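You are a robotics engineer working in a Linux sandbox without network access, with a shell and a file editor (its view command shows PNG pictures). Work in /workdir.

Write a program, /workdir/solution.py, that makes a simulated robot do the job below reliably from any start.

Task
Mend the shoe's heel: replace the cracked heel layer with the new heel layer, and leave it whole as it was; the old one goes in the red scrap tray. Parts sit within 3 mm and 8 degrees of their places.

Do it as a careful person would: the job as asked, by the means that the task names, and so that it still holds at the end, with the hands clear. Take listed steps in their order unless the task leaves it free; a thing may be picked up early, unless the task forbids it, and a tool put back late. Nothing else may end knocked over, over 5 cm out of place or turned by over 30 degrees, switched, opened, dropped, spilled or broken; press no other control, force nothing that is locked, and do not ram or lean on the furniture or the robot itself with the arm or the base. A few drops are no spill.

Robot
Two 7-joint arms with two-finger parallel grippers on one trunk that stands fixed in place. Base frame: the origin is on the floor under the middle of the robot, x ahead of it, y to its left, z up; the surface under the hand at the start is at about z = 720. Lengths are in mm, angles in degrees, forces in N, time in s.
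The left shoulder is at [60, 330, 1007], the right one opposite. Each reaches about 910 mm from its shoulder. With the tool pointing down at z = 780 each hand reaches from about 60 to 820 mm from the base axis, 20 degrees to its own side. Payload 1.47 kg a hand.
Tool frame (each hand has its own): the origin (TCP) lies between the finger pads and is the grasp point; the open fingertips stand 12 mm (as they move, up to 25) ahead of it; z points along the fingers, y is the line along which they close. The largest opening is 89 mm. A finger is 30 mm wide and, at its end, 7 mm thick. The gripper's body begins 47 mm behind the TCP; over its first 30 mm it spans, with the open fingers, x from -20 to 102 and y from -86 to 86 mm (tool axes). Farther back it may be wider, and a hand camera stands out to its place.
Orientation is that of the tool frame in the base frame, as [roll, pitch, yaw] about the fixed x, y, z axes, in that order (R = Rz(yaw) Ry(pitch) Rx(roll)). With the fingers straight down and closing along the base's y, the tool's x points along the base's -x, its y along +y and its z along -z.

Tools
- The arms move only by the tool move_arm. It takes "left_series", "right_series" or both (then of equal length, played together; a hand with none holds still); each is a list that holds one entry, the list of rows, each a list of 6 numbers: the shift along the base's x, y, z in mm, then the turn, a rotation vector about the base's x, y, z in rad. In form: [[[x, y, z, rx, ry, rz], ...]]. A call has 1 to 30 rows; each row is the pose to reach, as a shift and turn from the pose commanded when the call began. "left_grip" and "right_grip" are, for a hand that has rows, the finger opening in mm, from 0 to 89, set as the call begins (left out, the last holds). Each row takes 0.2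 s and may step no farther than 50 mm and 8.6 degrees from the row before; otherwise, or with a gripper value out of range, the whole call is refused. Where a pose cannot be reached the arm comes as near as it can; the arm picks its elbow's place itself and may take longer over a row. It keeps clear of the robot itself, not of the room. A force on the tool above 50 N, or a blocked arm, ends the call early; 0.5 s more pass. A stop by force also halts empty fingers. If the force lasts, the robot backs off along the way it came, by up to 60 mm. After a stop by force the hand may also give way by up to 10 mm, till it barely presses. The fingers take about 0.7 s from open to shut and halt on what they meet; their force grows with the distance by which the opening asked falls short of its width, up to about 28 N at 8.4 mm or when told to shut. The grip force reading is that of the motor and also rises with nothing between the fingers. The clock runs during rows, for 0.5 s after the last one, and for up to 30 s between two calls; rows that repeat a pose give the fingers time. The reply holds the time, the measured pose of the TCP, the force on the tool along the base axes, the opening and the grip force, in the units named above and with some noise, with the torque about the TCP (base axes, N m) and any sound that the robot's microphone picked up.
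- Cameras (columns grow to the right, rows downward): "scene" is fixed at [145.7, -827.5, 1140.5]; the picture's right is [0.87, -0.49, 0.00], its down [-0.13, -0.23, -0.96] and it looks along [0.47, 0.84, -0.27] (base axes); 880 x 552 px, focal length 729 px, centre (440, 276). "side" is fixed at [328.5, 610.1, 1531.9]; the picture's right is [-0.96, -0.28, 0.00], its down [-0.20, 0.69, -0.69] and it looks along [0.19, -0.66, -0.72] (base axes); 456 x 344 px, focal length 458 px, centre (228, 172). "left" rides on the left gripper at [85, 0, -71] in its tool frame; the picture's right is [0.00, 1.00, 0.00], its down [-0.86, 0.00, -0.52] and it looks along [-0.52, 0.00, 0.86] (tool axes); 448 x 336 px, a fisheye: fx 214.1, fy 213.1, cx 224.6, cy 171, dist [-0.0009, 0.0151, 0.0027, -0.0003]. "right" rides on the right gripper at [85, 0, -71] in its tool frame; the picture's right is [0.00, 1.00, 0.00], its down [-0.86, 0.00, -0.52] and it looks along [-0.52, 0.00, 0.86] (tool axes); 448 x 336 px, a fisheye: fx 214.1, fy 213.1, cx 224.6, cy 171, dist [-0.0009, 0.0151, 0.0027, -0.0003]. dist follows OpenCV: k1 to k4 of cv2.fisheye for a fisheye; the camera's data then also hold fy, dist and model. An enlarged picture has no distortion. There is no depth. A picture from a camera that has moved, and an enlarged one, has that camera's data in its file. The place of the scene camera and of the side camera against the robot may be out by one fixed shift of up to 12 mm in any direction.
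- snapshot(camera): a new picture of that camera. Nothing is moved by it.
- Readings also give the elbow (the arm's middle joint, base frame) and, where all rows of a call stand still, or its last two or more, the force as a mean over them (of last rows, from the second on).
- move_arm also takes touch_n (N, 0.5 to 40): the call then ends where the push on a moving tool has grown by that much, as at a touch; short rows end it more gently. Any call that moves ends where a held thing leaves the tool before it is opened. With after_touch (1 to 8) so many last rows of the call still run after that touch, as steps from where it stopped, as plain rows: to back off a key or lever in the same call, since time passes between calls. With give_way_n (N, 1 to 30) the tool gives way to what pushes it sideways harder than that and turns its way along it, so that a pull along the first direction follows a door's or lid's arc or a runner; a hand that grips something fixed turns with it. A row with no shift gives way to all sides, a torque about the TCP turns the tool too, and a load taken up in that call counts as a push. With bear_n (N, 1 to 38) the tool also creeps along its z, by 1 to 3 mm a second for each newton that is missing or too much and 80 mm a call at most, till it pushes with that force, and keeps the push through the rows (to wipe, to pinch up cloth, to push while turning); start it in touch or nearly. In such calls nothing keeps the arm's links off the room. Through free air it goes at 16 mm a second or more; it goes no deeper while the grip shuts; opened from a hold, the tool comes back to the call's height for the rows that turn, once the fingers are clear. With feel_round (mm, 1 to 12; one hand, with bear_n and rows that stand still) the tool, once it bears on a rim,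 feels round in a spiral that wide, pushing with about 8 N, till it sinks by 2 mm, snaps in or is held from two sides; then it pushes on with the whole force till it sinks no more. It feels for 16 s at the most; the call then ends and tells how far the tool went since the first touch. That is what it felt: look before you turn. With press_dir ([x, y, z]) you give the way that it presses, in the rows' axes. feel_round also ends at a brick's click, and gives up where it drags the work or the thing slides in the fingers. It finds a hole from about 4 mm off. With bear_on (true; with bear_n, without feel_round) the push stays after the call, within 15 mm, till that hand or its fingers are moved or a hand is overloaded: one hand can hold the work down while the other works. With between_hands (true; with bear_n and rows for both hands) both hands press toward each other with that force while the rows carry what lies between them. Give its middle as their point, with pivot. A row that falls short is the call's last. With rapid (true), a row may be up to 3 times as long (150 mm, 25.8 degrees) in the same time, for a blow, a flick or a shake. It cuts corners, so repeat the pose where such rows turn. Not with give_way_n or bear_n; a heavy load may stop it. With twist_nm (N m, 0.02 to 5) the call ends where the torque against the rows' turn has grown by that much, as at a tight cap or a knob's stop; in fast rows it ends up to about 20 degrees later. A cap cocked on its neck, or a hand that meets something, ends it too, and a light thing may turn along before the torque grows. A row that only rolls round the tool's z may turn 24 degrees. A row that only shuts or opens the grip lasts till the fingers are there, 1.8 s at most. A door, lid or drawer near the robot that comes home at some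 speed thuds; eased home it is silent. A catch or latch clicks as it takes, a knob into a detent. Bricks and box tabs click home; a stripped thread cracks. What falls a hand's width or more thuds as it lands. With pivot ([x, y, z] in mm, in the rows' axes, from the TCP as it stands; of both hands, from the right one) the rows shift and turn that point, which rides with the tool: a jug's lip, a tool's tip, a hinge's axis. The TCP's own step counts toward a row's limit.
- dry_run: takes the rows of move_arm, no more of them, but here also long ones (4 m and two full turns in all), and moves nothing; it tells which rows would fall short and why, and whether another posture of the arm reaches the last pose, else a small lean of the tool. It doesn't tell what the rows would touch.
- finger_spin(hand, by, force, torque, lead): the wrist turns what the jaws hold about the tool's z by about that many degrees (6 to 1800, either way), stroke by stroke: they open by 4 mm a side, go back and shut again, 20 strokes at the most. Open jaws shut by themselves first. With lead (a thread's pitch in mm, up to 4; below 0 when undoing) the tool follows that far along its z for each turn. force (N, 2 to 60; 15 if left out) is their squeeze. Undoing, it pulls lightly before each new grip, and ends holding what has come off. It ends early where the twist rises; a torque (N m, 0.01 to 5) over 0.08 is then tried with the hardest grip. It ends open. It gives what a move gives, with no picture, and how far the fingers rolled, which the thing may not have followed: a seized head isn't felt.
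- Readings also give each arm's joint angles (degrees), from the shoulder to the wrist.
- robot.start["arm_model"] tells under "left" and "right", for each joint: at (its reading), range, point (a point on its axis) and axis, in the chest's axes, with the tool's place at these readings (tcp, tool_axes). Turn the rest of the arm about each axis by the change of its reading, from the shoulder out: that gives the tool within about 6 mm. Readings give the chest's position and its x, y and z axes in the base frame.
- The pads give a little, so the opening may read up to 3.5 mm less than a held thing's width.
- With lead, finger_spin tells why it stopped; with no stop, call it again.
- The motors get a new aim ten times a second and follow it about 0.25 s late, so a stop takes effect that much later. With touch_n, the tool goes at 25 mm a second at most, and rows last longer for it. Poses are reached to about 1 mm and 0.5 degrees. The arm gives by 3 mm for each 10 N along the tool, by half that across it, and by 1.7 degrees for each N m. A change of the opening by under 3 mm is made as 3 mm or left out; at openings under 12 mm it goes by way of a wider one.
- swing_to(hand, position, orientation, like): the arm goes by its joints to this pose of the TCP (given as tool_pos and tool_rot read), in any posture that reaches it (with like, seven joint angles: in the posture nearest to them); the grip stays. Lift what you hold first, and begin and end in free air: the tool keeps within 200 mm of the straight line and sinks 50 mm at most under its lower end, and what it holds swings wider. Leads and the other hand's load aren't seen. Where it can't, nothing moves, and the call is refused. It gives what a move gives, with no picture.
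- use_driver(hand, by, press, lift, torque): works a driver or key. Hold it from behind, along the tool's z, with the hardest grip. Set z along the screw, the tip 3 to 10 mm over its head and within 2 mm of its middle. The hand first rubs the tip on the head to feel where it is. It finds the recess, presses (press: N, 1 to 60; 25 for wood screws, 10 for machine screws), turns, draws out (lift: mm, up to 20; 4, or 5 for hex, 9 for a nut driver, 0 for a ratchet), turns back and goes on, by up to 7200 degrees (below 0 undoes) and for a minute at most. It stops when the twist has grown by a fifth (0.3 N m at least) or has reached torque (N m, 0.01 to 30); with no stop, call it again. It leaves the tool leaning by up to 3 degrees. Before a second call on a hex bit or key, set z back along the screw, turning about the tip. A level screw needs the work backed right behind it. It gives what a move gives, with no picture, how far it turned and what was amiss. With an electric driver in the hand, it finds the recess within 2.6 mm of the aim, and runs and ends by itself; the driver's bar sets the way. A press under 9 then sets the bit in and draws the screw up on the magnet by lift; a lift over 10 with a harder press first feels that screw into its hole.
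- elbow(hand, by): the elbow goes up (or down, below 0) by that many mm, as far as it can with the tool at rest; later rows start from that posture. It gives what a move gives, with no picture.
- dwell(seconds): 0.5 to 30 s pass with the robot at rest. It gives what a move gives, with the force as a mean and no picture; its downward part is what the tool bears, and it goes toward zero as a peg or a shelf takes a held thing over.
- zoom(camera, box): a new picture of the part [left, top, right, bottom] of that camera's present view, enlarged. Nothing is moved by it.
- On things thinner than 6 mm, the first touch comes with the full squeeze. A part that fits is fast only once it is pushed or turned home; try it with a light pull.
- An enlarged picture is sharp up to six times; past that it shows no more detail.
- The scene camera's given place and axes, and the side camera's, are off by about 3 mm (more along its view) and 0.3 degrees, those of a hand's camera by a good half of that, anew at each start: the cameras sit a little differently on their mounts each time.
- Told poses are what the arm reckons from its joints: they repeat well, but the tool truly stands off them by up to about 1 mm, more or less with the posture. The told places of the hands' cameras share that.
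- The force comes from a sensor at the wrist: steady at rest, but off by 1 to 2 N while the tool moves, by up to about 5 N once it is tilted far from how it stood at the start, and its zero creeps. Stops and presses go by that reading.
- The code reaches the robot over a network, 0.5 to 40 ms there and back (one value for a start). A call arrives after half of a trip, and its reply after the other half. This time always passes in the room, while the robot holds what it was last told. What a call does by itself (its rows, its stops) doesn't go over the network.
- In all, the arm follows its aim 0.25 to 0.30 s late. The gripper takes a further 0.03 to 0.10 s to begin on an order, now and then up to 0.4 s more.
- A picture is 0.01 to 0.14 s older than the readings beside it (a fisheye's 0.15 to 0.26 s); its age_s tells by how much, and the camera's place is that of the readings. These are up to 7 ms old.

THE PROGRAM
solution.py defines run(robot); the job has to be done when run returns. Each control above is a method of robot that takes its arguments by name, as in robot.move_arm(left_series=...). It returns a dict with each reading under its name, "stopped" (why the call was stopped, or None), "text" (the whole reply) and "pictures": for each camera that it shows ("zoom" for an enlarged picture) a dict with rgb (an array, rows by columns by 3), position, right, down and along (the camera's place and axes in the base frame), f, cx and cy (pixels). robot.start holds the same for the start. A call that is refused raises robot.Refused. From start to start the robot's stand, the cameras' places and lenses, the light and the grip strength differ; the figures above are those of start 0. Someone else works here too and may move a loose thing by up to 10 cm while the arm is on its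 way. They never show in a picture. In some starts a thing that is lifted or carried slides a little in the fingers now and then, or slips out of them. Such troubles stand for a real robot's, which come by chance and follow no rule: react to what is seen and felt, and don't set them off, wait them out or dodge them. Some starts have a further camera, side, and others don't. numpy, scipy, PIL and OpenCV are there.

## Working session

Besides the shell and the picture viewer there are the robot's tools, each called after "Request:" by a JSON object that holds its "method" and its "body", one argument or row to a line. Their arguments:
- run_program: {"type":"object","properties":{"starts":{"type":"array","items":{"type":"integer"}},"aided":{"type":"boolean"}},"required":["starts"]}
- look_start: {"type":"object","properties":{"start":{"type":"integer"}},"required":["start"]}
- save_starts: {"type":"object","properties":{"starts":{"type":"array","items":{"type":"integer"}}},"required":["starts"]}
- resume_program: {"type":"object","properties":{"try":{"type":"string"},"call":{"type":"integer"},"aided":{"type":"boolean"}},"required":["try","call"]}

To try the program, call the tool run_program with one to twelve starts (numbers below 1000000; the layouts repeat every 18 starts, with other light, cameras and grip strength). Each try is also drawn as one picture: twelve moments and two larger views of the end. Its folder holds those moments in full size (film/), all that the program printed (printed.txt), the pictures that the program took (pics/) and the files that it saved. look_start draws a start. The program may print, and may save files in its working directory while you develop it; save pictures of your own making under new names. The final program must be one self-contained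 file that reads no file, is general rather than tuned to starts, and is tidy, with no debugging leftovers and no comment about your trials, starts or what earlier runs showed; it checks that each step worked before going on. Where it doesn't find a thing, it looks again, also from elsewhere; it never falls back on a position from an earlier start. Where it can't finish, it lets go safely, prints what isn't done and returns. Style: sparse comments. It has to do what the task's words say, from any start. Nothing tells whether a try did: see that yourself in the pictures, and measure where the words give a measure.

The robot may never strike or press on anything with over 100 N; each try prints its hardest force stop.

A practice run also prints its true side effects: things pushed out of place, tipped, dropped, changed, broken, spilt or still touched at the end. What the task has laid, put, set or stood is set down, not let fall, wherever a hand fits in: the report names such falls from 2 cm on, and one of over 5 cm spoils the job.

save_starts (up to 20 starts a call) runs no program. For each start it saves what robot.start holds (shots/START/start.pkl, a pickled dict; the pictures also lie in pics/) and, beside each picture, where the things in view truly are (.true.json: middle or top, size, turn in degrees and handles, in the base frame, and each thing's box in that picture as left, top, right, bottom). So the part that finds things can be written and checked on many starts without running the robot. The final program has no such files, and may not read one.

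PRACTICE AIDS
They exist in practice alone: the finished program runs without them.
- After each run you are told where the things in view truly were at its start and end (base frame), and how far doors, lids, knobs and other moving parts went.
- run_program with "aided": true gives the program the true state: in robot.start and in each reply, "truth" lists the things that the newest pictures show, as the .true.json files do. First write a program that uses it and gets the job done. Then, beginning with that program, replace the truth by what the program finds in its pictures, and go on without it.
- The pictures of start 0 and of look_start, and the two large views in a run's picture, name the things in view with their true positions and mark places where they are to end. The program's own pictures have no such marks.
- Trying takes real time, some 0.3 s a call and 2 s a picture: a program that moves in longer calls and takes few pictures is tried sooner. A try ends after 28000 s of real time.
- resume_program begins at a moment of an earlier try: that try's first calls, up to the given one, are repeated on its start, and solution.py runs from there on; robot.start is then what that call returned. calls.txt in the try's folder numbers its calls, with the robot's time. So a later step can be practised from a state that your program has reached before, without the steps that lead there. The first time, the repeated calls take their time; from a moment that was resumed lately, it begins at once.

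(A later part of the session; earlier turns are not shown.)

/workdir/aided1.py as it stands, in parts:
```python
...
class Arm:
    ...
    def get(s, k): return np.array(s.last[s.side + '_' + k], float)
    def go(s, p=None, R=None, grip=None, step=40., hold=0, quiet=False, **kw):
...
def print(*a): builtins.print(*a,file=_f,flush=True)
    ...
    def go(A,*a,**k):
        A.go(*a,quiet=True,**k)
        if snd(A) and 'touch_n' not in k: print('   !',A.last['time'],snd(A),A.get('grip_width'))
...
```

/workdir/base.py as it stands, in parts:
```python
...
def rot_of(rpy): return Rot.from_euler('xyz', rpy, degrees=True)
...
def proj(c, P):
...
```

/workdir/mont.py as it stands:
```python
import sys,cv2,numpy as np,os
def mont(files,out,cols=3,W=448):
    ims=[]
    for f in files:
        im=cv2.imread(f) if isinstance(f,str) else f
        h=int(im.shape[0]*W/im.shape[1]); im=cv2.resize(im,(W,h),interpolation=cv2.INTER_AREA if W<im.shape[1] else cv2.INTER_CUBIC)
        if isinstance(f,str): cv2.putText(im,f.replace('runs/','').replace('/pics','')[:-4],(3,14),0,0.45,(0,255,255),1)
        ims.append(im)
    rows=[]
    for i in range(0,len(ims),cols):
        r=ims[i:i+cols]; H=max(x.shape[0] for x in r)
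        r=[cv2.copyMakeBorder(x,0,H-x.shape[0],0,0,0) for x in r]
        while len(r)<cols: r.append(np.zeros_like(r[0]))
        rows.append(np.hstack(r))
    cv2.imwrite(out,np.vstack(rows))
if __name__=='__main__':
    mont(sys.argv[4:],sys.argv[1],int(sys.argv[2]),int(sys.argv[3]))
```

```bash
cd /workdir; for s in 2 4 5 6 9; do echo "== $s"; grep -E "pull|snap|pop" runs/010_start$s/log.txt | tr '\n' ';' | tr -s ' ' | cut -c1-400; echo; done; for s in 3 7; do echo "== $s"; cut -c1-150 runs/010_start$s/log.txt | head -32| tr -s ' '; done; echo == 8; grep -E "pull|snap|pop|new|!" runs/010_start8/log.txt | cut -c1-150| tr -s ' '
```

```text
== 2
 pull 2 [0. 0.1 0.3] [ 1.6 -1.5 -4.4]; pull 4 [0.1 0.1 0.3] [ 3.4 -3. -10.3]; ! 13.0 ['heard: pop'] 58.0; pull 6 [ 1.3 -0.8 8.8] [ 0. -0.2 2.1]; ! 86.1 ['heard: snap'] 0.0; press 25 [ 0.4 -0.3 -1.7] [-10. 5.5 25.6] ['heard: snap'];

== 4
 pull 2 [0. 0.5 0. ] [ 1.9 0. -4.3]; pull 4 [0. 0.4 0. ] [ 3.3 -1.3 -8.9]; pull 6 [-0.3 0.5 0. ] [ 4.6 -1.7 -12.5]; ! 13.8 ['heard: pop'] 58.1; pull 8 [-0.6 0.4 8.1] [-0.1 0. -0.2]; ! 92.0 ['heard: snap'] 0.0; press 20 [ 0.6 0.2 -1.3] [-7.4 3.5 18.7] ['heard: snap'];

== 5
 pull 2 [-0.2 0. 0.2] [ 1.7 -1.1 -4.1]; pull 4 [-0.1 0. 0.2] [ 2.1 -1.6 -7.9]; pull 6 [-0.3 0. 0.2] [ 4.1 -3.1 -12.5]; ! 14.1 ['heard: pop'] 58.0; pull 8 [-0.7 0.3 8.1] [ 0. 0. -0.7]; ! 97.4 ['heard: snap'] 0.0; press 20 [ 0.6 -0.1 -1.7] [-8.4 6.1 20.9] ['heard: snap'];

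== 6
 pull 2 [ 0. -0.2 0. ] [ 1.7 -1. -4.5]; pull 4 [ 0. -0.2 0. ] [ 2.1 -1.1 -8.5]; pull 6 [-0.2 -0.2 0. ] [ 3.8 -2.7 -12.6]; ! 13.7 ['heard: pop'] 58.0; pull 8 [-0.1 0.1 7.5] [ 0.2 -0.3 -0.4]; ! 87.8 ['heard: snap'] 0.0; press 25 [ 0. 0. -1.4] [-10.5 5.4 23.9] ['heard: snap'];

== 9
 pull 2 [-0.2 0.1 0.2] [ 1.7 -1. -4.5]; pull 4 [-0.2 0.1 0.2] [ 3. -1.9 -9. ]; ! 12.9 ['heard: pop'] 58.0; pull 6 [-0.1 0.1 5.7] [-0.1 0. -0.4]; ! 83.0 ['heard: snap'] 0.0; press 16 [ 0.1 -0.2 -1.3] [-5.2 3. 15.2] ['heard: snap'];

== 3
taken
hover_cap t 8.1 tcp [509.9 87.6 944.1] w 68.0 0.0 cap [510. 68. 864.] -90.0 0 shoe [510. -20. 797.] -90.0 []
open_cap t 9.1 tcp [509.4 63.9 883.6] w 68.0 0.0 cap [510. 68. 864.] -90.0 0 shoe [510. -20. 797.] -90.0 []
 ! 10.8 ['heard: pop'] 58.0
shut_cap t 10.8 tcp [510.5 64.2 883.6] w 58.0 23.5 cap [510. 68. 864.] -90.0 0 shoe [510. -20. 797.] -90.0 ['heard: pop']
 ! 11.7 ['heard: snap'] 58.0
 pull 2 [0.8 0.1 0.5] [ 3.1 -1.3 -4. ]
 pull 4 [0.8 0.1 0.5] [ 5.2 -2.6 -6.1]
 pull 6 [0.6 0.2 0.5] [ 6.6 -3.5 -9.5]
 pull 8 [0.2 0.3 0.5] [ 6.2 -3.8 -13.6]
 pull 10 [-0.7 0.8 0.5] [ 6. -3.9 -14.6]
 pull 12 [-1.6 1. 1. ] [ 5. -3.6 -16.9]
 pull 14 [-2.4 1. 1.1] [ 4.4 -4. -19.1]
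 ! 17.4 ['heard: pop'] 58.0
 pull 16 [ 0.1 -0.1 16.4] [ 0.1 0. -0.2]
held_cap_high t 18.2 tcp [509.8 64.1 923.1] w 58.0 22.8 cap [509. 68. 903.] -89.0 1 shoe [509. -18. 797.] -88.0 []
held_cap_low t 21.2 tcp [400.1 178.6 775. ] w 58.0 22.4 cap [399. 182. 755.] -90.0 1 shoe [509. -18. 797.] -88.0 []
board_cap t 26.8 tcp [400.9 178. 820.3] w 67.6 0.0 cap [399. 182. 735.] -90.0 0 shoe [509. -18. 797.] -88.0 []
hover_old t 32.2 tcp [506.9 89. 934.1] w 68.0 0.2 old [507. 69. 854.] -88.0 0 shoe [509. -18. 797.] -88.0 []
open_old t 33.3 tcp [507.1 65. 874. ] w 68.0 0.1 old [507. 69. 854.] -88.0 0 shoe [509. -18. 797.] -88.0 []
held_old t 37.6 tcp [506.3 64.1 918.3] w 58.0 22.6 old [507. 69. 900.] -88.0 0 shoe [509. -18. 797.] -88.0 []
held_old_tray t 39.9 tcp [ 459. -240.6 918.8] w 58.0 22.7 old [ 459. -237. 899.] -88.0 0 shoe [509. -18. 797.] -88.0 []
tray_old t 46.9 tcp [ 459. -240.7 850. ] w 65.6 0.0 old [ 461. -235. 738.] -88.0 0 shoe [509. -18. 797.] -88.0 []
hover_bare t 50.2 tcp [510.6 86.9 938.9] w 67.6 0.1 shoe [509. -18. 797.] -88.0 0 shoe [509. -18. 797.] -88.0 []
hover_new t 52.9 tcp [490.3 221.5 821.5] w 67.6 0.0 new [490. 201. 741.] -82.0 0 shoe [509. -18. 797.] -88.0 []
open_new t 54.8 tcp [490.8 197.3 760.7] w 67.6 0.0 new [490. 201. 741.] -82.0 0 shoe [509. -18. 797.] -88.0 []
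held_new_low t 57.3 tcp [490.5 197.2 785.6] w 58.0 23.4 new [489. 201. 767.] -82.0 0 shoe [509. -18. 797.] -88.0 []
held_new_high t 60.8 tcp [510.5 64.6 895.1] w 58.0 23.0 new [510. 68. 876.] -90.0 1 shoe [509. -18. 797.] -88.0 []
on_new t 63.7 tcp [510.1 63.9 888.1] w 58.0 23.0 new [509. 68. 869.] -90.0 0 shoe [509. -18. 797.] -88.0 ['stopped in row 4 (left hand): the force o
hover_new_on t 66.4 tcp [509.9 88.4 943.1] w 67.6 0.2 new [512. 68. 867.] -93.0 27 shoe [509. -18. 797.] -88.0 []
hover_cap_board t 69.2 tcp [398.7 202.2 814.8] w 67.6 0.1 cap [399. 182. 735.] -90.0 0 shoe [509. -18. 797.] -88.0 []
open_cap_board t 70.9 tcp [399.1 177.8 755.2] w 67.6 0.0 cap [399. 182. 735.] -90.0 0 shoe [509. -18. 797.] -88.0 []
== 7
taken
hover_cap t 8.0 tcp [509.8 137.8 943.6] w 68.0 0.1 cap [510. 118. 864.] -90.0 0 shoe [510. 31. 797.] -90.0 []
open_cap t 9.2 tcp [510.4 114.7 883.1] w 68.0 0.2 cap [510. 118. 864.] -90.0 0 shoe [510. 31. 797.] -90.0 []
shut_cap t 10.8 tcp [510.2 114. 883.2] w 58.0 28.1 cap [510. 118. 864.] -90.0 0 shoe [510. 31. 797.] -90.0 []
 pull 2 [ 0.2 0. -0.3] [ 2. -0.7 -4.4]
 pull 4 [ 0.2 0. -0.3] [ 3.7 -1.7 -9.7]
 pull 6 [-0.1 0.1 -0.2] [ 4.2 -2.2 -12.6]
 ! 13.9 ['heard: pop'] 58.0
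 pull 8 [-0.6 0. 7.6] [ 0.8 -0.4 -0.1]
held_cap_high t 14.6 tcp [510.1 114.2 923.6] w 55.2 1.5 cap [510. 118. 866.] -90.0 0 shoe [510. 31. 797.] -90.0 []
 ! 15.3 ['stopped in row 1 (left hand): the held thing left the tool; the comman'] 44.8
 ! 16.7 ['stopped in row 5 (left hand): the force on the tool passed its limit a'] 50.0
held_cap_low t 16.7 tcp [474. 154.1 888.9] w 50.0 0.4 cap [509. 118. 866.] -92.0 4 shoe [510. 31. 797.] -90.0 ['stopped in row 5 (left hand): the fo
== 8
 pull 2 [-0.4 0.1 0. ] [ 1.3 -0.8 -4.5]
 pull 4 [-0.4 0.1 0. ] [ 2.2 -1.8 -8.7]
 pull 6 [-0.7 0.4 0.1] [ 3.8 -2.9 -13. ]
 ! 13.9 ['heard: pop'] 58.0
 pull 8 [ 0.3 -0.2 8.5] [ 0.3 -0.4 -0.3]
hover_new t 47.9 tcp [440.3 221. 820.6] w 68.5 0.0 new [440. 201. 741.] -82.0 0 shoe [460. -19. 797.] -90.0 []
open_new t 49.7 tcp [440.5 197.4 760.4] w 68.5 0.0 new [440. 201. 741.] -82.0 0 shoe [460. -19. 797.] -90.0 []
held_new_low t 52.3 tcp [440.3 197.1 785.4] w 58.0 27.7 new [440. 201. 766.] -82.0 0 shoe [460. -19. 797.] -90.0 []
 ! 54.8 ['heard: thud', 'stopped in row 4 (left hand): the held thing left the tool; the comman'] 45.2
held_new_high t 54.8 tcp [455.1 95.8 897.6] w 45.2 0.0 new [448. 151. 734.] -85.0 0 shoe [460. -19. 797.] -90.0 ['heard: thud', 'stopped in row 4 (le
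on_new t 59.6 tcp [467.7 13.1 865.2] w 45.5 0.2 new [448. 151. 734.] -85.0 0 shoe [460. -19. 797.] -90.0 []
hover_new_on t 63.1 tcp [460. 87.2 943.6] w 67.5 0.1 new [448. 151. 734.] -85.0 0 shoe [460. -19. 797.] -90.0 []
 ! 89.8 ['heard: snap'] 0.0
 press 20 [ 0. -0.2 -1.7] [-6.3 4.6 19. ] ['heard: snap']
```

```bash
cd /workdir; cat > dv.py <<'E'
import pickle,glob,numpy as np,cv2
from mont import mont
def load(pat):
    out={}
    for d in sorted(glob.glob(pat)):
        try: out[d.split('/')[-1]]=pickle.load(open(d+'/data.pkl','rb'))
        except Exception as e: pass
    return out
E
python3 - <<'E'
from dv import *
D={**load('runs/009*'),**load('runs/010*')}
ims=[]
for k in ['009_start1','010_start2','010_start3','010_start5','010_start9']:
    for t in ['hover_cap','shut_cap','hover_old','hover_bare','held_new_high','hover_cap_board']:
        e=[x for x in D[k] if x['tag']==t][0]; ims.append(e['zoom']['rgb'][...,::-1].copy())
mont(ims,'m.png',6,280)
print({k:(np.round(v,3) if k!='rgb' else v.shape) for k,v in e['zoom'].items()})
E
```

```text
{'position': array([348.7, 287.9, 885.5]), 'right': array([ 1.   , -0.007, -0.003]), 'down': array([-0.004, -0.857,  0.516]), 'along': array([-0.006, -0.516, -0.857]), 'f': np.float64(541.8), 'cx': np.float64(214.8), 'cy': np.float64(178.5), 'age_s': np.float64(0.162), 'rgb': (448, 448, 3)}
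```

View /workdir/m.png

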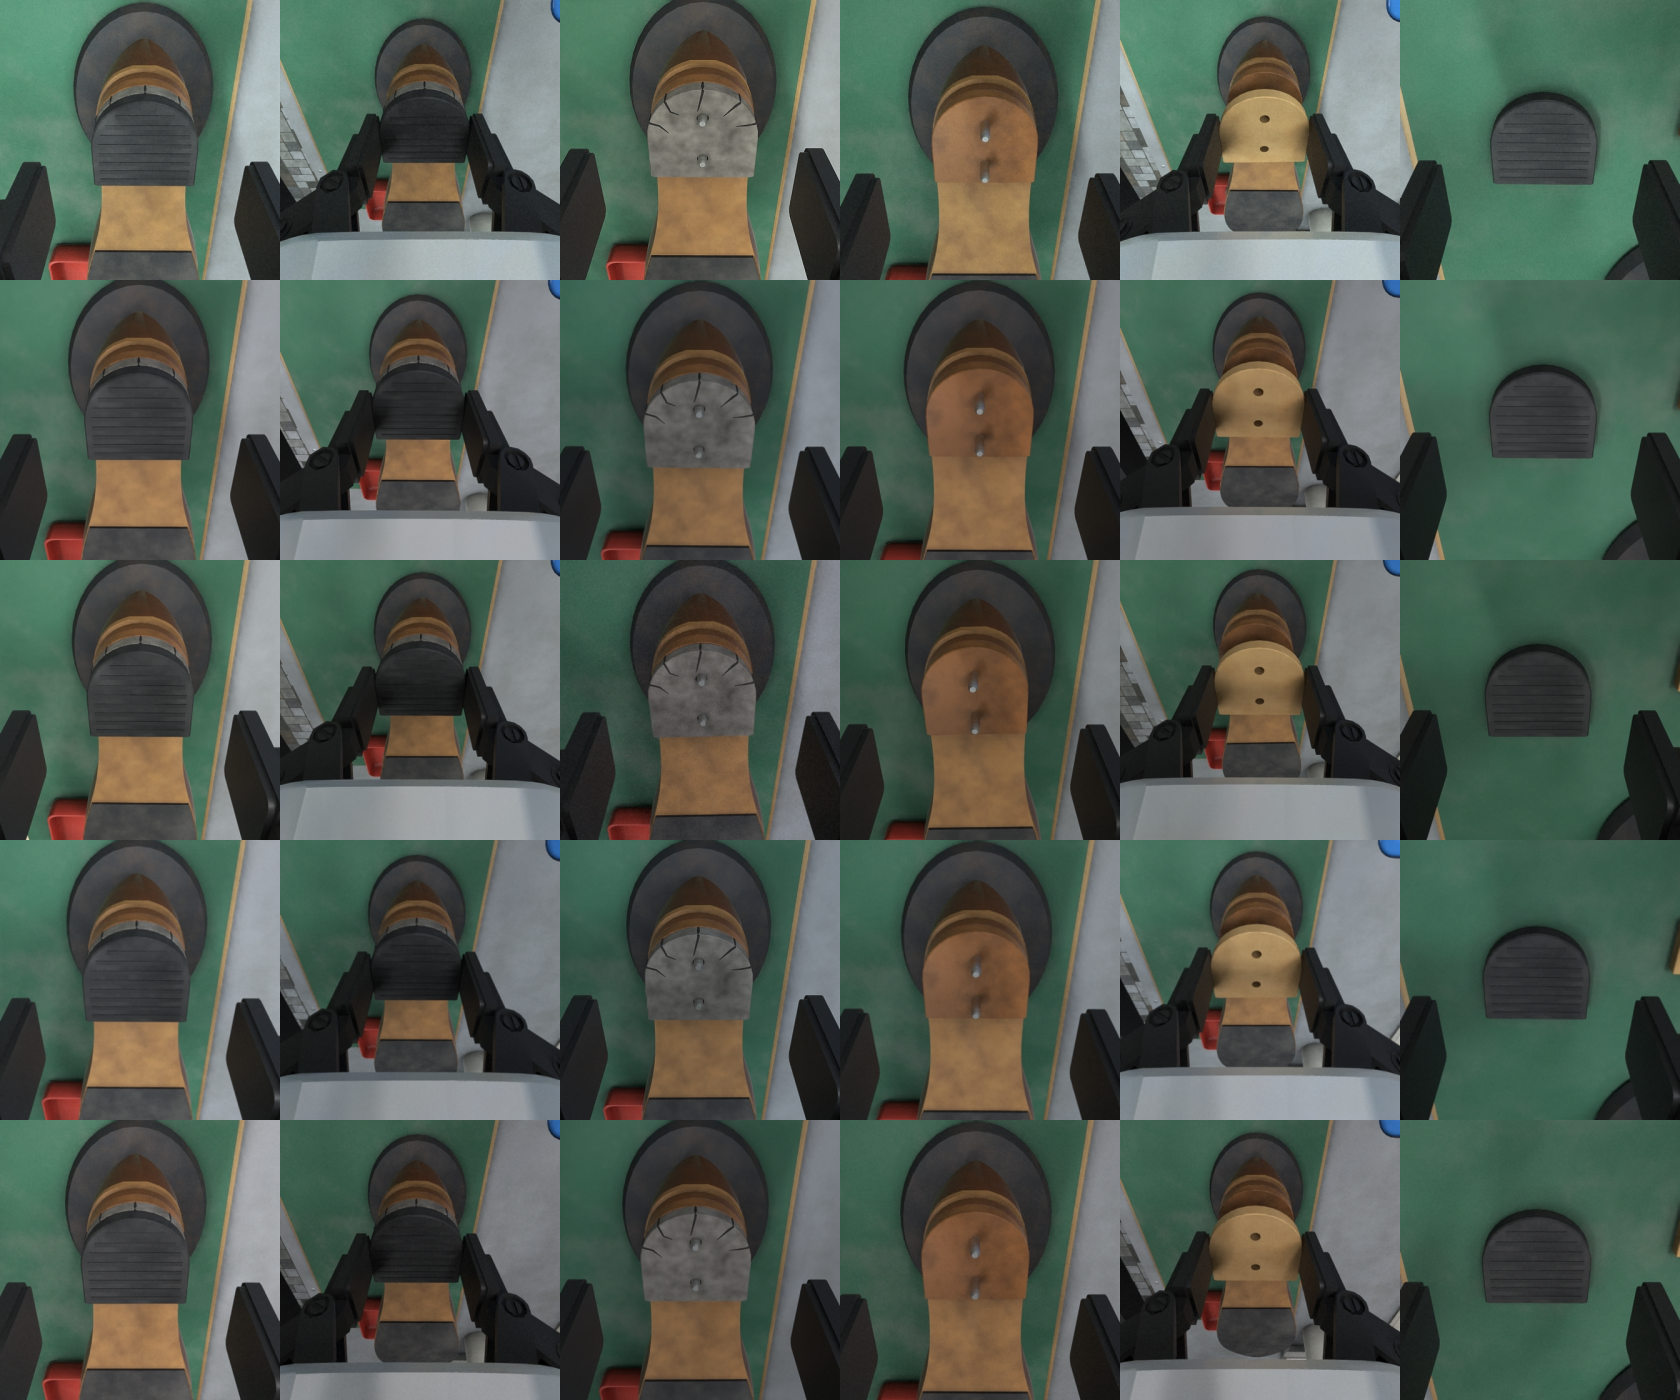

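```bash
cd /workdir; python3 - <<'E'
from dv import *
from base import *
D={**load('runs/009*'),**load('runs/010*')}
def rect(c,ctr,yaw,z,half=36,s=10):
    g=(np.arange(2*half*s)+.5)/s-half
    U,V=np.meshgrid(g,g); a=np.radians(yaw)
    P=np.c_[ctr[0]+U.ravel()*np.cos(a)-V.ravel()*np.sin(a),ctr[1]+U.ravel()*np.sin(a)+V.ravel()*np.cos(a),np.full(U.size,z)]
    q=proj(c,P).reshape(*U.shape,2).astype(np.float32)
    return cv2.remap(c['rgb'],q[...,0],q[...,1],cv2.INTER_CUBIC)
ims=[]
for k,t,n,z in [('009_start1','hover_new','new heel layer',746),('010_start2','open_new','new heel layer',746),('009_start1','hover_cap_board','black rubber heel cap',740),('009_start1','hover_old','cracked heel layer',859)]:
    e=[x for x in D[k] if x['tag']==t][0]; T=e['truth'][n]
    im=rect(e['zoom'],T['centre'],T['yaw'],z)[...,::-1].copy()
    if 'cap' in t: im=np.clip(im*1.8,0,255).astype(np.uint8)
    for v in range(-30,31,10):
        for u in range(-30,31,10): cv2.circle(im,(360+u*10,360+v*10),1,(0,0,255),-1)
    ims.append(im)
mont(ims,'m.png',2,720)
E
```

```text
(no output)
```

View /workdir/m.png

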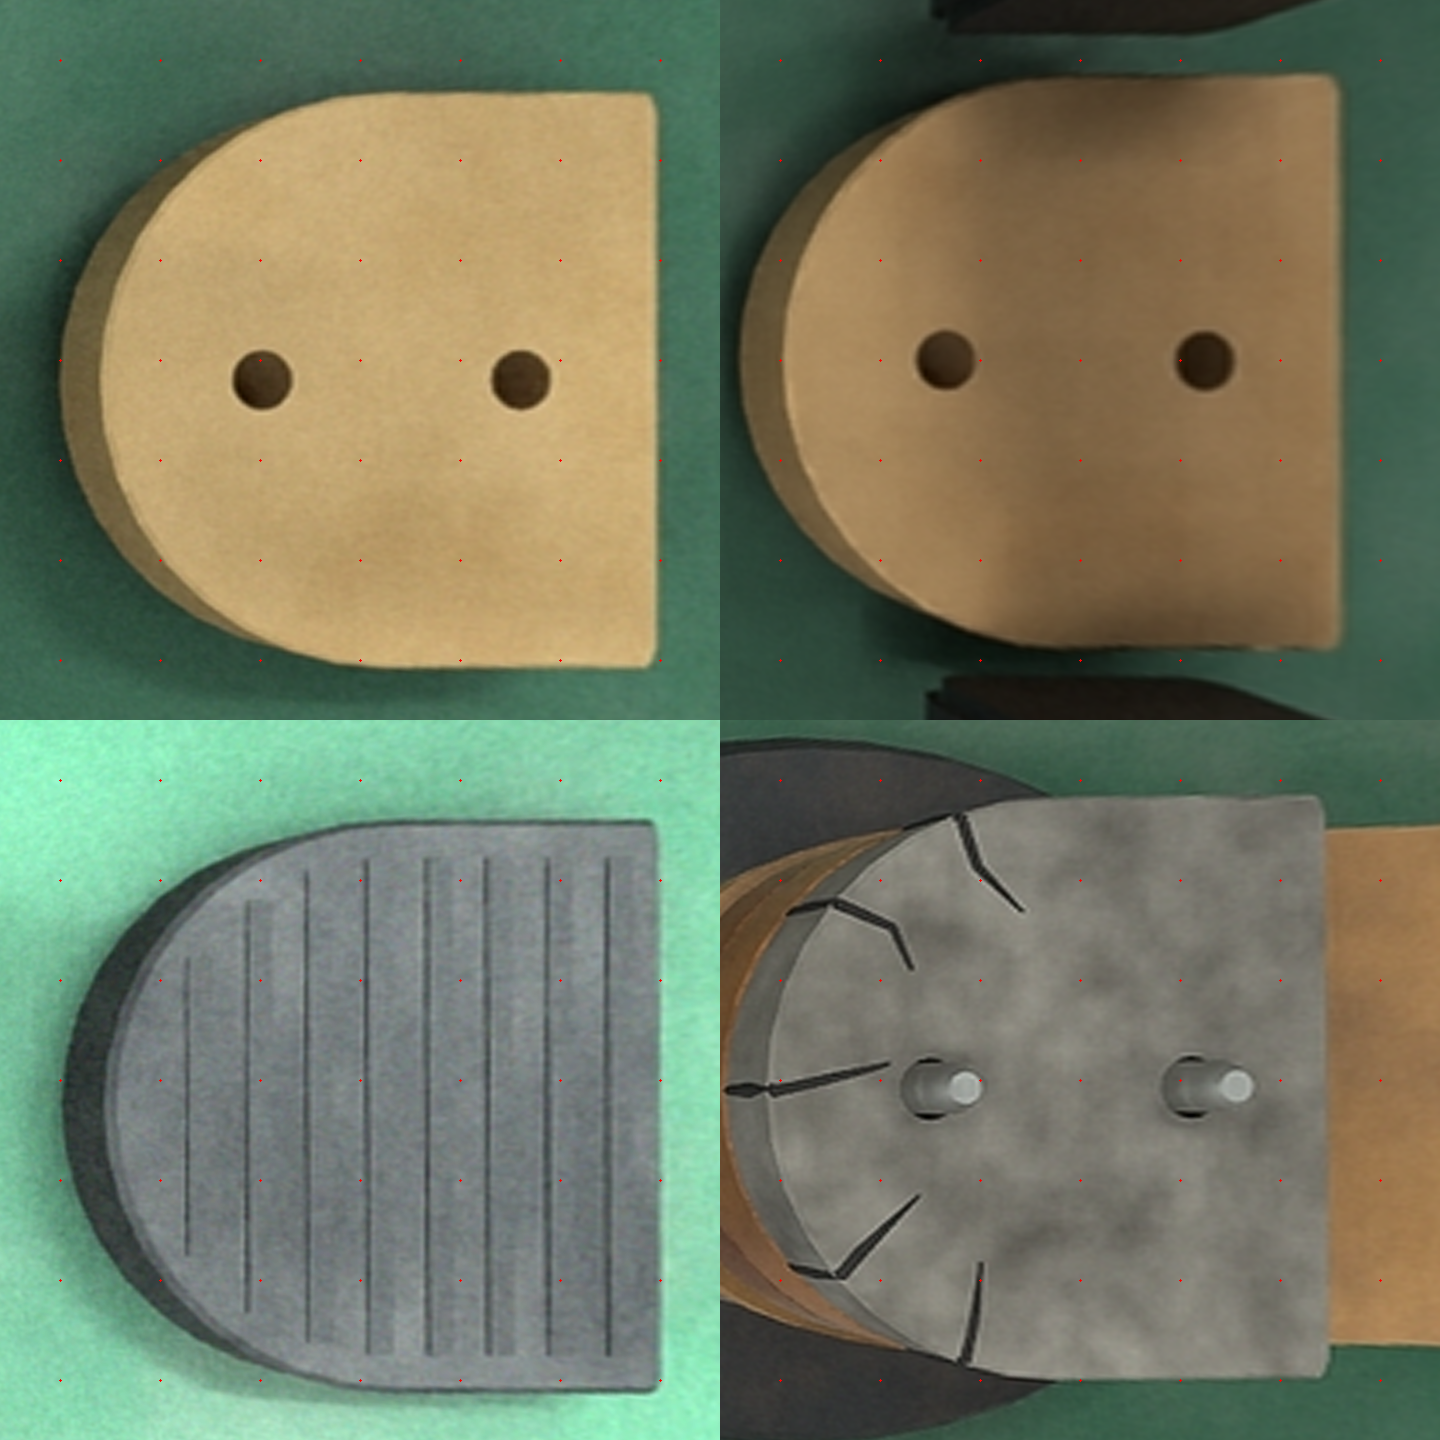

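```bash
cd /workdir; python3 - <<'E'
from dv import *
from base import *
D={**load('runs/009*'),**load('runs/010*')}
ims=[]
for k,t in [('009_start1','open_new'),('010_start2','open_cap_board')]:
    e=[x for x in D[k] if x['tag']==t][0]; c=e['zoom']; R=rot_of(e['rot']); w=e['w']
    im=np.clip(c['rgb'][...,::-1]*1.6,0,255).astype(np.uint8); S=3
    im=cv2.resize(im,None,fx=S,fy=S,interpolation=cv2.INTER_CUBIC)
    for sg in (-1,1):
        P=np.array([[15,w/2,-15],[15,w/2,20],[-15,w/2,20],[-15,w/2,-15]])*[1,sg,1]
        q=proj(c,e['pos']+R.apply(P))*S
        cv2.polylines(im,[q.astype(np.int32)],False,(0,0,255),1)
    ims.append(im[350:1050]); print(w, R.inv().apply(c['position']-e['pos']))
mont(ims,'m.png',1,1344)
E
```

```text
67.7 [ 83.74   0.45 -70.14]
68.4 [ 84.64  -1.47 -69.9 ]
```

View /workdir/m.png

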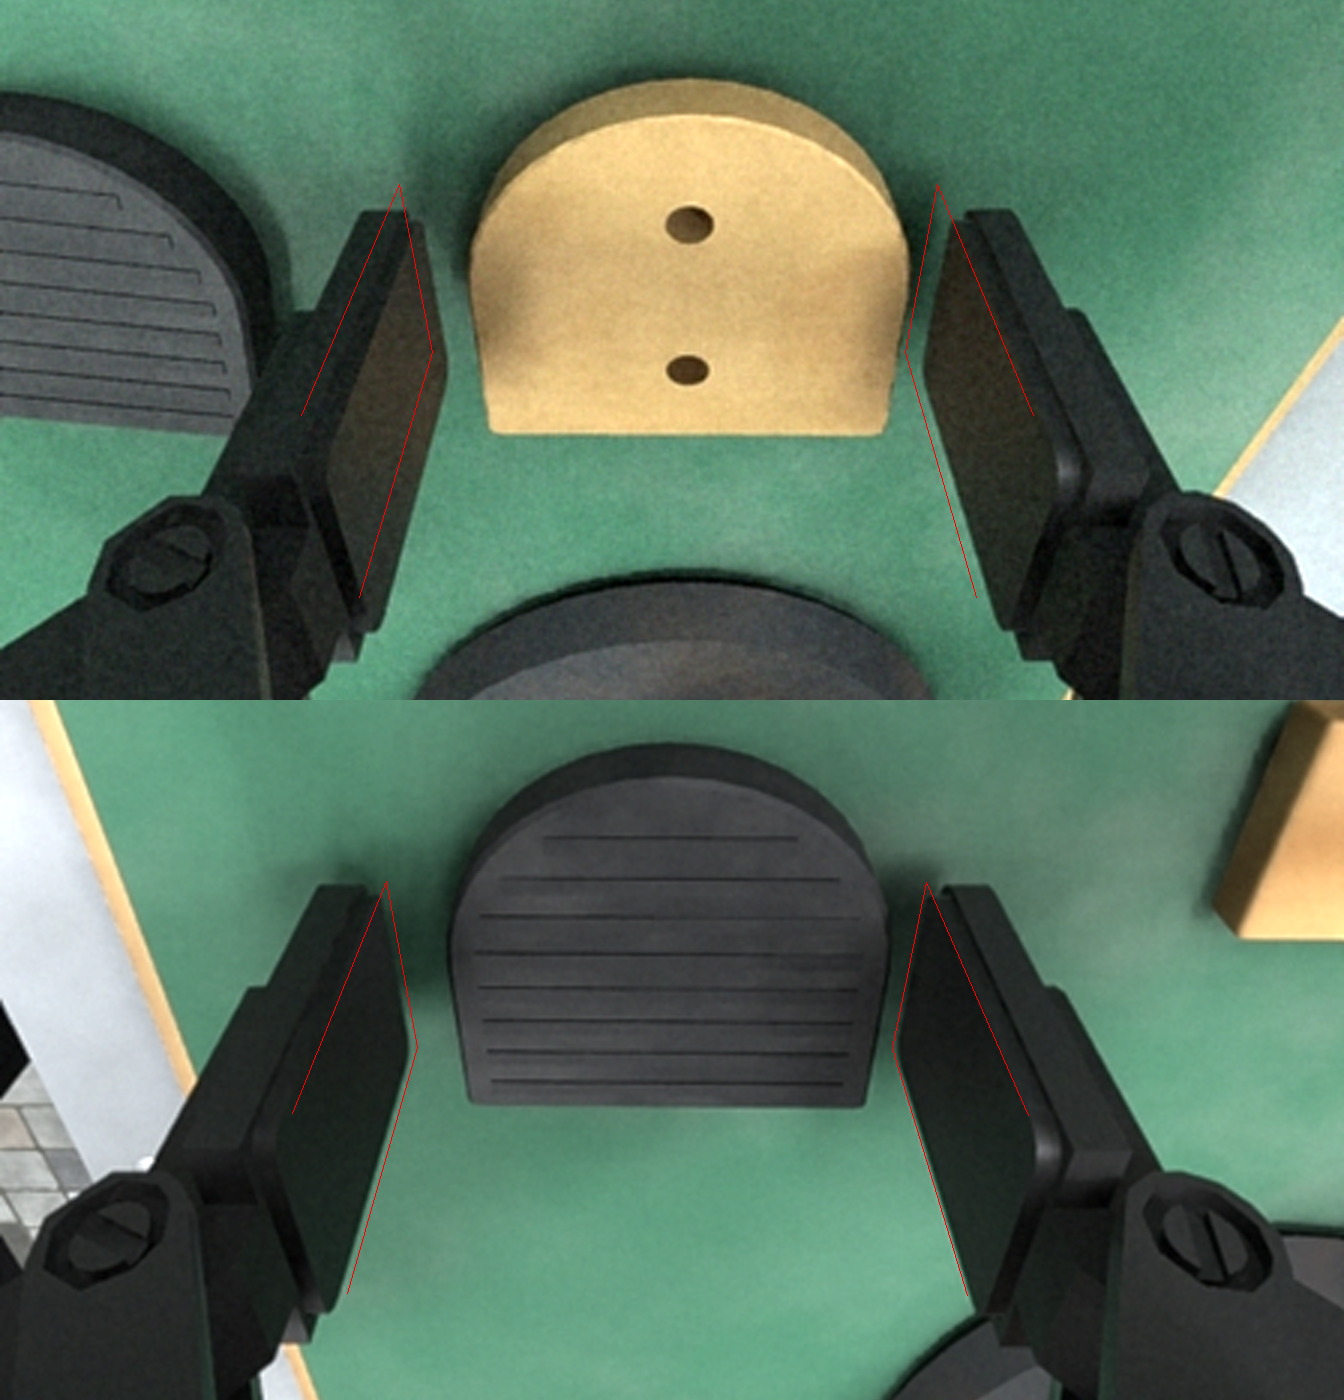

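```bash
mkdir -p /workdir/src; cd /workdir; cat > src/a_geometry.py <<'E'
"""Mends the shoe's heel: cap off, cracked layer into the scrap tray, new layer on, cap pressed home."""
import cv2
import numpy as np
from scipy.spatial.transform import Rotation

UP = np.array([0.0, 0.0, 1.0])
TABLE_Z = 720.0
BOARD_THICKNESS = 10.0
HEEL_HEIGHT = 120.0

# A part's frame: origin in the middle of its upper face, x toward the straight edge, z out of that face.
WIDTH, LENGTH = 58.0, 56.0
HOLES, HOLE_RADIUS = (-12.0, 14.0), 3.0
THICKNESS = {"cap": 10.0, "old": 9.0, "new": 9.0, "heel": 9.0}
CHAMFER = {"cap": 1.0, "old": 0.6, "new": 0.6, "heel": 0.6}
PEG_LENGTH = 14.5
NAMES = {"cap": "heel cap", "old": "cracked layer", "new": "new layer", "heel": "heel"}


class Trouble(Exception):
    """A step cannot be finished."""


class Pose:
    def __init__(self, p, R=None):
        self.p = np.array(p, float)
        self.R = np.eye(3) if R is None else np.array(R, float)

    def __mul__(self, other):
        return Pose(self.p + self.R @ other.p, self.R @ other.R)

    def inv(self):
        return Pose(-self.R.T @ self.p, self.R.T)

    def apply(self, points):
        return np.asarray(points, float) @ self.R.T + self.p

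    def local(self, points):
        return (np.asarray(points, float) - self.p) @ self.R

    def shifted(self, by):
        return Pose(self.p + by, self.R)

    def raised(self, by):
        return Pose(self.p + by * UP, self.R)

    def at_height(self, z):
        return Pose([self.p[0], self.p[1], z], self.R)

    def levelled(self):
        return Pose(self.p, turn("z", self.yaw))

    @property
    def yaw(self):
        return np.degrees(np.arctan2(self.R[1, 0] - self.R[0, 1], self.R[0, 0] + self.R[1, 1]))

    @property
    def tilt(self):
        return np.degrees(np.arccos(np.clip(self.R[2, 2], -1, 1)))


def turn(axis, degrees):
    return Rotation.from_euler(axis, degrees, degrees=True).as_matrix()


def angle_between(a, b):
    return np.degrees(Rotation.from_matrix(a.R.T @ b.R).magnitude())


def distance(a, b):
    return np.linalg.norm(a.p - b.p)


def unit(v):
    return v / (np.linalg.norm(v, axis=-1, keepdims=True) + 1e-12)


def grid(*axes):
    return np.stack(np.meshgrid(*axes, indexing="ij"), -1).reshape(-1, len(axes))


def tip_reach(opening):
    """How far the fingertips stand ahead of the TCP."""
    return float(np.interp(opening, [0, 30, 50, 58, 64, 70, 80, 89], [25, 25, 23.5, 22.4, 21.1, 19.6, 16.4, 12]))


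def outline(step):
    """Points round a part and their outward normals."""
    r = WIDTH / 2
    centre = r - LENGTH / 2
    a = np.radians(np.linspace(90, 270, int(np.pi * r / step)))
    normals = [np.c_[np.cos(a), np.sin(a)]]
    points = [normals[0] * r + [centre, 0]]
    along = np.arange(centre + step, LENGTH / 2 - 1.5, step)
    for side in (-1, 1):
        points.append(np.c_[along, np.full(len(along), side * r)])
        normals.append(np.tile([0.0, side], (len(along), 1)))
    across = np.linspace(2 - r, r - 2, int(WIDTH / step))
    points.append(np.c_[np.full(len(across), LENGTH / 2), across])
    normals.append(np.tile([1.0, 0.0], (len(across), 1)))
    return [np.c_[np.vstack(v), np.zeros(sum(map(len, v)))] for v in (points, normals)]


def on_face(xy, margin=0.0):
    x, y = xy[..., 0] - (WIDTH - LENGTH) / 2, xy[..., 1]
    return (xy[..., 0] < LENGTH / 2 - margin) & (np.hypot(np.minimum(x, 0), y) < WIDTH / 2 - margin)


def face_points(step, margin):
    xy = grid(np.arange(-28, 29, step), np.arange(-28, 29, step))
    return np.c_[xy, np.zeros(len(xy))][on_face(xy, margin)]
E
cat > src/b_vision.py <<'E'


class View:
    """A picture of a hand's camera, with what the hand itself hides in it."""

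    def __init__(self, picture, tool, opening, offset, load=None):
        self.picture, self.tool, self.opening, self.load = picture, tool, opening, load
        self.position = np.array(picture["position"], float) + tool.R @ offset
        self.axes = np.array([picture[k] for k in ("right", "down", "along")], float)
        self.rgb = picture["rgb"].astype(np.float32)
        self.smooth = cv2.GaussianBlur(self.rgb, (0, 0), 0.9)
        self._tensor = None

    def project(self, points):
        return project(self.picture, (np.asarray(points, float) - self.position) @ self.axes.T)

    def scale(self, point):
        """Pixels per millimetre at a point."""
        return self.picture["f"] / np.linalg.norm(point - self.position)

    def shows(self, points):
        q = self.project(points)
        rows, cols = self.rgb.shape[:2]
        seen = (q > 3).all(-1) & (q < [cols - 4, rows - 4]).all(-1)
        tip, half = tip_reach(self.opening), self.opening / 2
        boxes = [([-45, -100, -140], [38, 100, -43])]
        for low, high in (([-16.5, half - 1, tip - 46], [16.5, half + 9, tip + 1.5]),
                          ([-17, half, tip - 50], [17, half + 16, tip - 12]),
                          ([-19, half + 1, -60], [19, half + 24, tip - 30]),
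                          ([-19, half + 1, -80], [19, 90, tip - 48])):
            boxes += [(low, high), ([low[0], -high[1], low[2]], [high[0], -low[1], high[2]])]
        eye = self.tool.local(self.position)
        ray = self.tool.local(points) - eye + 1e-9
        if self.load is not None:
            corners = self.load.apply(grid([-31, 31], [-32, 32], [-12, 2]))
            boxes.append((corners.min(0), corners.max(0)))
        for low, high in boxes:
            a, b = (np.array(low) - eye) / ray, (np.array(high) - eye) / ray
            enter, leave = np.minimum(a, b).max(-1), np.maximum(a, b).min(-1)
            seen &= ~((enter < leave) & (enter < 1) & (leave > 0))
        return seen

    def colours(self, points):
        return sample(self.smooth, self.project(points))

    def edge_strength(self, q, normal):
        """From 0 to 1: how clearly an edge with this normal passes each pixel."""
        if self._tensor is None:
            image = np.log(cv2.GaussianBlur(self.rgb, (0, 0), 1.8) + 25)
            gx, gy = np.gradient(image, axis=1), np.gradient(image, axis=0)
            self._tensor = np.dstack([(gx * gx).sum(2), (gx * gy).sum(2), (gy * gy).sum(2)])
        j = sample(self._tensor, q)
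        nx, ny = normal[..., 0], normal[..., 1]
        across = np.maximum(j[..., 0] * nx * nx + 2 * j[..., 1] * nx * ny + j[..., 2] * ny * ny, 0)
        s = np.maximum(np.sqrt(across) - 1.5 * np.sqrt(np.maximum(j[..., 0] + j[..., 2] - across, 0)), 0)
        return s / (s + 0.04)


def project(camera, local):
    x, y, z = local[..., 0], local[..., 1], local[..., 2]
    if camera.get("model") == "fisheye":
        r = np.hypot(x, y) + 1e-9
        t = np.arctan2(r, z)
        k = t * (1 + sum(c * t ** (2 * i + 2) for i, c in enumerate(camera["dist"]))) / r
    else:
        k = 1 / np.maximum(z, 1e-3)
    return np.stack([camera["cx"] + camera["f"] * k * x, camera["cy"] + camera.get("fy", camera["f"]) * k * y], -1)


def sample(image, q):
    flat = np.asarray(q, np.float32).reshape(-1, 2)
    rows = -(-len(flat) // 512)
    padded = np.zeros((max(rows, 1) * 512, 2), np.float32)
    padded[:len(flat)] = np.clip(flat, -10, 5000) - 0.5
    out = cv2.remap(image, padded.reshape(-1, 512, 2), None, cv2.INTER_LINEAR, borderMode=cv2.BORDER_REPLICATE)
    return out.reshape(len(padded), -1)[:len(flat)].reshape(*np.shape(q)[:-1], -1)


def image_normals(view, points, tangents):
    q = view.project(points)
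    t = unit(view.project(points + 0.2 * tangents) - q)
    return q, np.stack([t[..., 1], -t[..., 0]], -1)


def part_edges(kind, eye, step=1.5, holes=False):
    """The edges of a part that an eye (in the part's frame) sees: points, tangents and weights."""
    rim, normal = outline(step)
    tangent = np.cross(UP, normal)
    c, depth = CHAMFER[kind], THICKNESS[kind]
    facing = ((eye - rim) * normal).sum(1) / max(eye[2], 1.0)
    wall = facing > 0
    upper = np.where((facing < -1)[:, None], rim - c * normal, rim - c * UP)
    lower = np.where((facing > 1)[:, None], rim - c * normal - depth * UP, rim - (depth - c) * UP)
    crease = facing > 0.2
    points = [upper[~wall], lower[wall], (rim - c * UP)[crease]]
    tangents = [tangent[~wall], tangent[wall], tangent[crease]]
    weights = [np.full(len(p), w) for p, w in zip(points, (1.0, 1.0 if kind != "heel" else 0.3, 0.4))]
    if holes:
        a = np.linspace(0, 2 * np.pi, int(24 / step), endpoint=False)
        for x in HOLES:
            points.append(np.c_[x + HOLE_RADIUS * np.cos(a), HOLE_RADIUS * np.sin(a), 0 * a])
            tangents.append(np.c_[-np.sin(a), np.cos(a), 0 * a])
            weights.append(np.ones(len(a)))
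    return np.vstack(points), np.vstack(tangents), np.concatenate(weights)


def nearest_edges(view, q, normal, reach):
    """Along each normal, the offset in pixels to the most likely edge, and its clearness."""
    s = np.arange(-np.ceil(reach) - 2, np.ceil(reach) + 2.1, 0.5)
    along = np.stack([-normal[:, 1], normal[:, 0]], -1)
    line = q[:, None] + s[None, :, None] * normal[:, None]
    profile = sum(sample(view.smooth, line + d * along[:, None]) for d in (-2, 0, 2)) / 3
    slope = np.linalg.norm(profile[:, 3:] - profile[:, :-3], axis=2) / 1.5
    s = (s[3:] + s[:-3]) / 2
    contrast = slope / (profile[:, 2:-1].mean(2) + 25)
    clear = (contrast ** 2 / (contrast ** 2 + 0.035 ** 2))[:, 1:-1]
    peak = (slope[:, 1:-1] >= slope[:, :-2]) & (slope[:, 1:-1] > slope[:, 2:])
    merit = peak * clear * contrast[:, 1:-1] ** 0.3 * np.exp(-0.5 * (s[1:-1] / (0.7 * reach)) ** 2)
    i, row = merit.argmax(1) + 1, np.arange(len(q))
    a, b, c = slope[row, i - 1], slope[row, i], slope[row, i + 1]
    fine = np.clip(0.25 * (a - c) / np.minimum(a - 2 * b + c, -1e-6), -0.25, 0.25)
    return s[i] + fine, clear[row, i - 1] * peak[row, i - 1]


def fit_edges(views, edges, start, sigma, reaches, masked=True):
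    """Moves a pose till the model's edges lie on those in the pictures; returns it and the share that agrees.

    sigma: how far each of the shifts (mm) and turns (degrees) in the model's axes may be expected to go."""
    pose, agreement = start, 0.0
    scale = np.r_[np.ones(3), np.full(3, np.radians(1))]
    prior = 1 / np.asarray(sigma, float) ** 2
    for reach in reaches:
        rows, errors, weights, total = [], [], [], 1e-9
        for view in views:
            local, tangent, weight = edges(pose.local(view.position))
            seen = view.shows(pose.apply(local)) if masked else np.ones(len(local), bool)
            if seen.sum() < 0.25 * len(seen):
                return pose, 0.0
            local, tangent, weight = local[seen], tangent[seen], weight[seen]
            points, px = pose.apply(local), view.scale(pose.p)
            q, normal = image_normals(view, points, tangent @ pose.R.T)
            offset, clear = nearest_edges(view, q, normal, max(reach * px, 1.5))
            slope = np.stack([((view.project(points + 0.1 * e) - q) * normal).sum(1) for e in pose.R.T], 1) * 10 / px
            rows.append(np.c_[slope, np.cross(local, slope)] * scale)
            errors.append(offset / px)
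            weights.append(weight * clear)
            total += weight.sum()
        rows, errors, weights = np.vstack(rows), np.concatenate(errors), np.concatenate(weights)
        gone = np.r_[pose.R.T @ (pose.p - start.p), Rotation.from_matrix(start.R.T @ pose.R).as_rotvec(degrees=True)]
        change = np.zeros(6)
        for _ in range(5):
            w = weights / (1 + ((errors - rows @ change) / (0.3 * reach)) ** 2) ** 1.5 / 0.5 ** 2
            change = np.linalg.solve(rows.T * w @ rows + np.diag(prior), rows.T * w @ errors - prior * gone)
        pose = pose * Pose(change[:3], Rotation.from_rotvec(change[3:], degrees=True).as_matrix())
        agreement = (weights * np.exp(-0.5 * ((errors - rows @ change) / 0.3) ** 2)).sum() / total
    return pose, agreement


def finger_edges(opening):
    """The pads' outlines in the tool frame."""
    tip, half = tip_reach(opening), opening / 2
    points, tangents = [], []
    for a, b, n in (((-11, half, tip - FT[0]), (11, half, tip - FT[0]), 16),
                    ((-FT[1], half, tip - 36), (-FT[1], half, tip - 4), 20),
                    ((FT[2], half + 2.8, tip), (FT[2], half + 5.5, tip), 6)):
        for side in (-1, 1):
            line = np.linspace(a, b, n) * [1, side, 1]
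            points.append(line)
            tangents.append(np.tile(unit(line[-1] - line[0]), (n, 1)))
    return np.vstack(points), np.vstack(tangents), np.ones(sum(map(len, points)))
FT=[0.5,14.0,14.5]
E
cat > vt.py <<'E'
import numpy as np,glob
np.set_printoptions(suppress=True,precision=2,linewidth=200)
for f in ('src/a_geometry.py','src/b_vision.py'): exec(open(f).read())
from dv import *
def mkview(e,off=np.zeros(3),key='zoom'):
    return View(e[key],Pose(e['pos'],turn('xyz',e['rot'])),float(e['w']),off)
TN={'cap':'black rubber heel cap','old':'cracked heel layer','new':'new heel layer'}
def truth(e,k):
    t=e['truth'][TN[k]]; return Pose(np.array(t['centre'])+[0,0,THICKNESS[k]/2+(0.3 if k!='cap' else 0)],turn('z',t['yaw']))
def draw(v,pts,S=2,gain=1.3):
    im=cv2.resize(np.clip(v.rgb[...,::-1]*gain,0,255).astype(np.uint8),None,fx=S,fy=S,interpolation=cv2.INTER_CUBIC)
    for q,s in zip(v.project(pts)*S-0.5,v.shows(pts)): cv2.circle(im,(int(q[0]*8),int(q[1]*8)),8,(0,0,255) if s else (255,0,0),-1,shift=3)
    return im
E
cat > t1.py <<'E'
from vt import *
D={**load('runs/009*'),**load('runs/010*')}
for k,d in D.items():
    E={x['tag']:x for x in d}
    print(k,'told',Pose(d[0]['pos'],turn('xyz',d[0]['rot'])).local(d[0]['zoom']['position']))
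    for t in ('open_cap','open_new','open_cap_board'):
        if t not in E: continue
        v=mkview(E[t])
        p,a=fit_edges([v],lambda eye:finger_edges(v.opening),v.tool,[5,5,5,.01,.01,.01],(4,3,2,1,.7,.7),masked=False)
        kind='new' if 'new' in t else 'cap'; T=truth(E[t],kind)
        q,b=fit_edges([v],lambda eye:part_edges(kind,eye,holes=kind=='new'),T,[5,5,5,.3,.3,5],(4,3,2,1,.7,.7))
        print('   %-15s'%t,v.tool.local(p.p),'%.2f'%a,'part',v.tool.R.T@(q.p-T.p),'%.2f'%b,'%.1f'%(q.yaw-T.yaw),'diff',v.tool.R.T@(q.p-T.p)-v.tool.local(p.p))
E
python3 t1.py
```

```text
009_start1 told [ 84.28   0.48 -69.85]
   open_cap        [-2.82  2.15 -1.02] 0.93 part [ 3.08  0.09 -5.05] 0.58 0.1 diff [ 5.9  -2.06 -4.04]
   open_new        [-3.57  2.35 -0.35] 0.94 part [-3.48  2.29  0.29] 0.85 -0.1 diff [ 0.09 -0.06  0.64]
   open_cap_board  [-2.92  2.54 -0.73] 0.91 part [-2.55  1.65  0.3 ] 0.88 0.1 diff [ 0.37 -0.89  1.04]
010_start2 told [ 84.52  -1.57 -70.05]
   open_cap        [ 0.42 -0.22 -1.28] 0.95 part [0.33 0.56 0.31] 0.93 -0.0 diff [-0.08  0.78  1.58]
   open_new        [ 0.66 -0.25 -0.47] 0.93 part [ 1.05  0.29 -0.1 ] 0.85 -0.2 diff [0.39 0.54 0.37]
   open_cap_board  [ 0.77 -0.3  -1.09] 0.93 part [1.04 1.08 0.77] 0.88 0.0 diff [0.27 1.38 1.87]
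010_start3 told [ 86.14   0.86 -69.6 ]
   open_cap        [ 0.01 -1.27  2.23] 0.93 part [ 0.39 -0.88  2.95] 0.94 -0.1 diff [0.38 0.39 0.71]
   open_new        [-0.2  -1.14  1.49] 0.92 part [ 0.07 -0.47  2.26] 0.85 -0.2 diff [0.27 0.67 0.76]
   open_cap_board  [ 0.06 -1.74  2.21] 0.90 part [ 0.38 -1.65  3.41] 0.88 0.3 diff [0.32 0.09 1.21]
010_start4 told [ 85.6   -1.09 -70.  ]
   open_cap        [-6.31 -0.35  2.78] 0.63 part [ 0.23 -1.62 -2.15] 0.92 0.3 diff [ 6.54 -1.27 -4.94]
   open_new        [-0.44 -2.1  -2.65] 0.95 part [ 0.73 -2.31 -0.46] 0.86 -0.0 diff [ 1.17 -0.21  2.19]
   open_cap_board  [-0.26 -2.2  -2.68] 0.91 part [ 0.08 -1.12 -1.32] 0.90 0.1 diff [0.34 1.08 1.36]
010_start5 told [ 85.51  -1.5  -70.4 ]
   open_cap        [-0.91 -1.6  -0.6 ] 0.95 part [-1.32 -1.03 -0.57] 0.93 -0.2 diff [-0.41  0.57  0.03]
   open_new        [-1.39 -1.59 -0.61] 0.95 part [-0.89 -2.01  0.84] 0.81 -0.2 diff [ 0.49 -0.42  1.45]
   open_cap_board  [-1.63 -1.63 -0.62] 0.88 part [-1.66 -1.11  0.3 ] 0.86 0.0 diff [-0.03  0.52  0.92]
010_start6 told [ 86.    1.3 -70.3]
   open_cap        [-0.36  2.82  1.66] 0.94 part [ 1.91 -0.43  1.19] 0.46 -0.2 diff [ 2.27 -3.25 -0.47]
   open_new        [-4.37  1.88  6.69] 0.48 part [-0.3   3.99  2.11] 0.79 -0.3 diff [ 4.08  2.1  -4.58]
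   open_cap_board  [-0.06  2.88  1.66] 0.89 part [-0.3   3.09  2.75] 0.89 -0.0 diff [-0.24  0.21  1.09]
010_start7 told [ 85.1   -1.15 -70.4 ]
   open_cap        [-1.51 -0.27 -1.67] 0.93 part [-1.63 -0.47  0.1 ] 0.94 -0.1 diff [-0.13 -0.2   1.77]
010_start8 told [ 83.5    0.64 -69.9 ]
   open_cap        [-0.61  0.05 -2.04] 0.91 part [-0.53  0.7  -0.25] 0.93 0.2 diff [0.08 0.65 1.79]
   open_new        [-0.77  0.01 -2.06] 0.90 part [-0.15 -1.06  0.95] 0.88 0.1 diff [ 0.62 -1.07  3.02]
   open_cap_board  [-0.58  0.1  -1.94] 0.90 part [ 0.72 -0.14  1.99] 0.89 0.2 diff [ 1.31 -0.24  3.93]
010_start9 told [ 85.6   -0.97 -69.7 ]
   open_cap        [-1.06 -1.66 -3.35] 0.94 part [ 3.17 -0.28 -3.94] 0.52 -2.4 diff [ 4.23  1.37 -0.59]
   open_new        [-0.9  -1.74 -3.25] 0.92 part [-1.23 -0.93 -2.78] 0.87 -0.3 diff [-0.32  0.81  0.47]
   open_cap_board  [-0.53 -1.58 -3.31] 0.89 part [-0.04 -1.85 -1.56] 0.89 -0.3 diff [ 0.49 -0.27  1.75]
```

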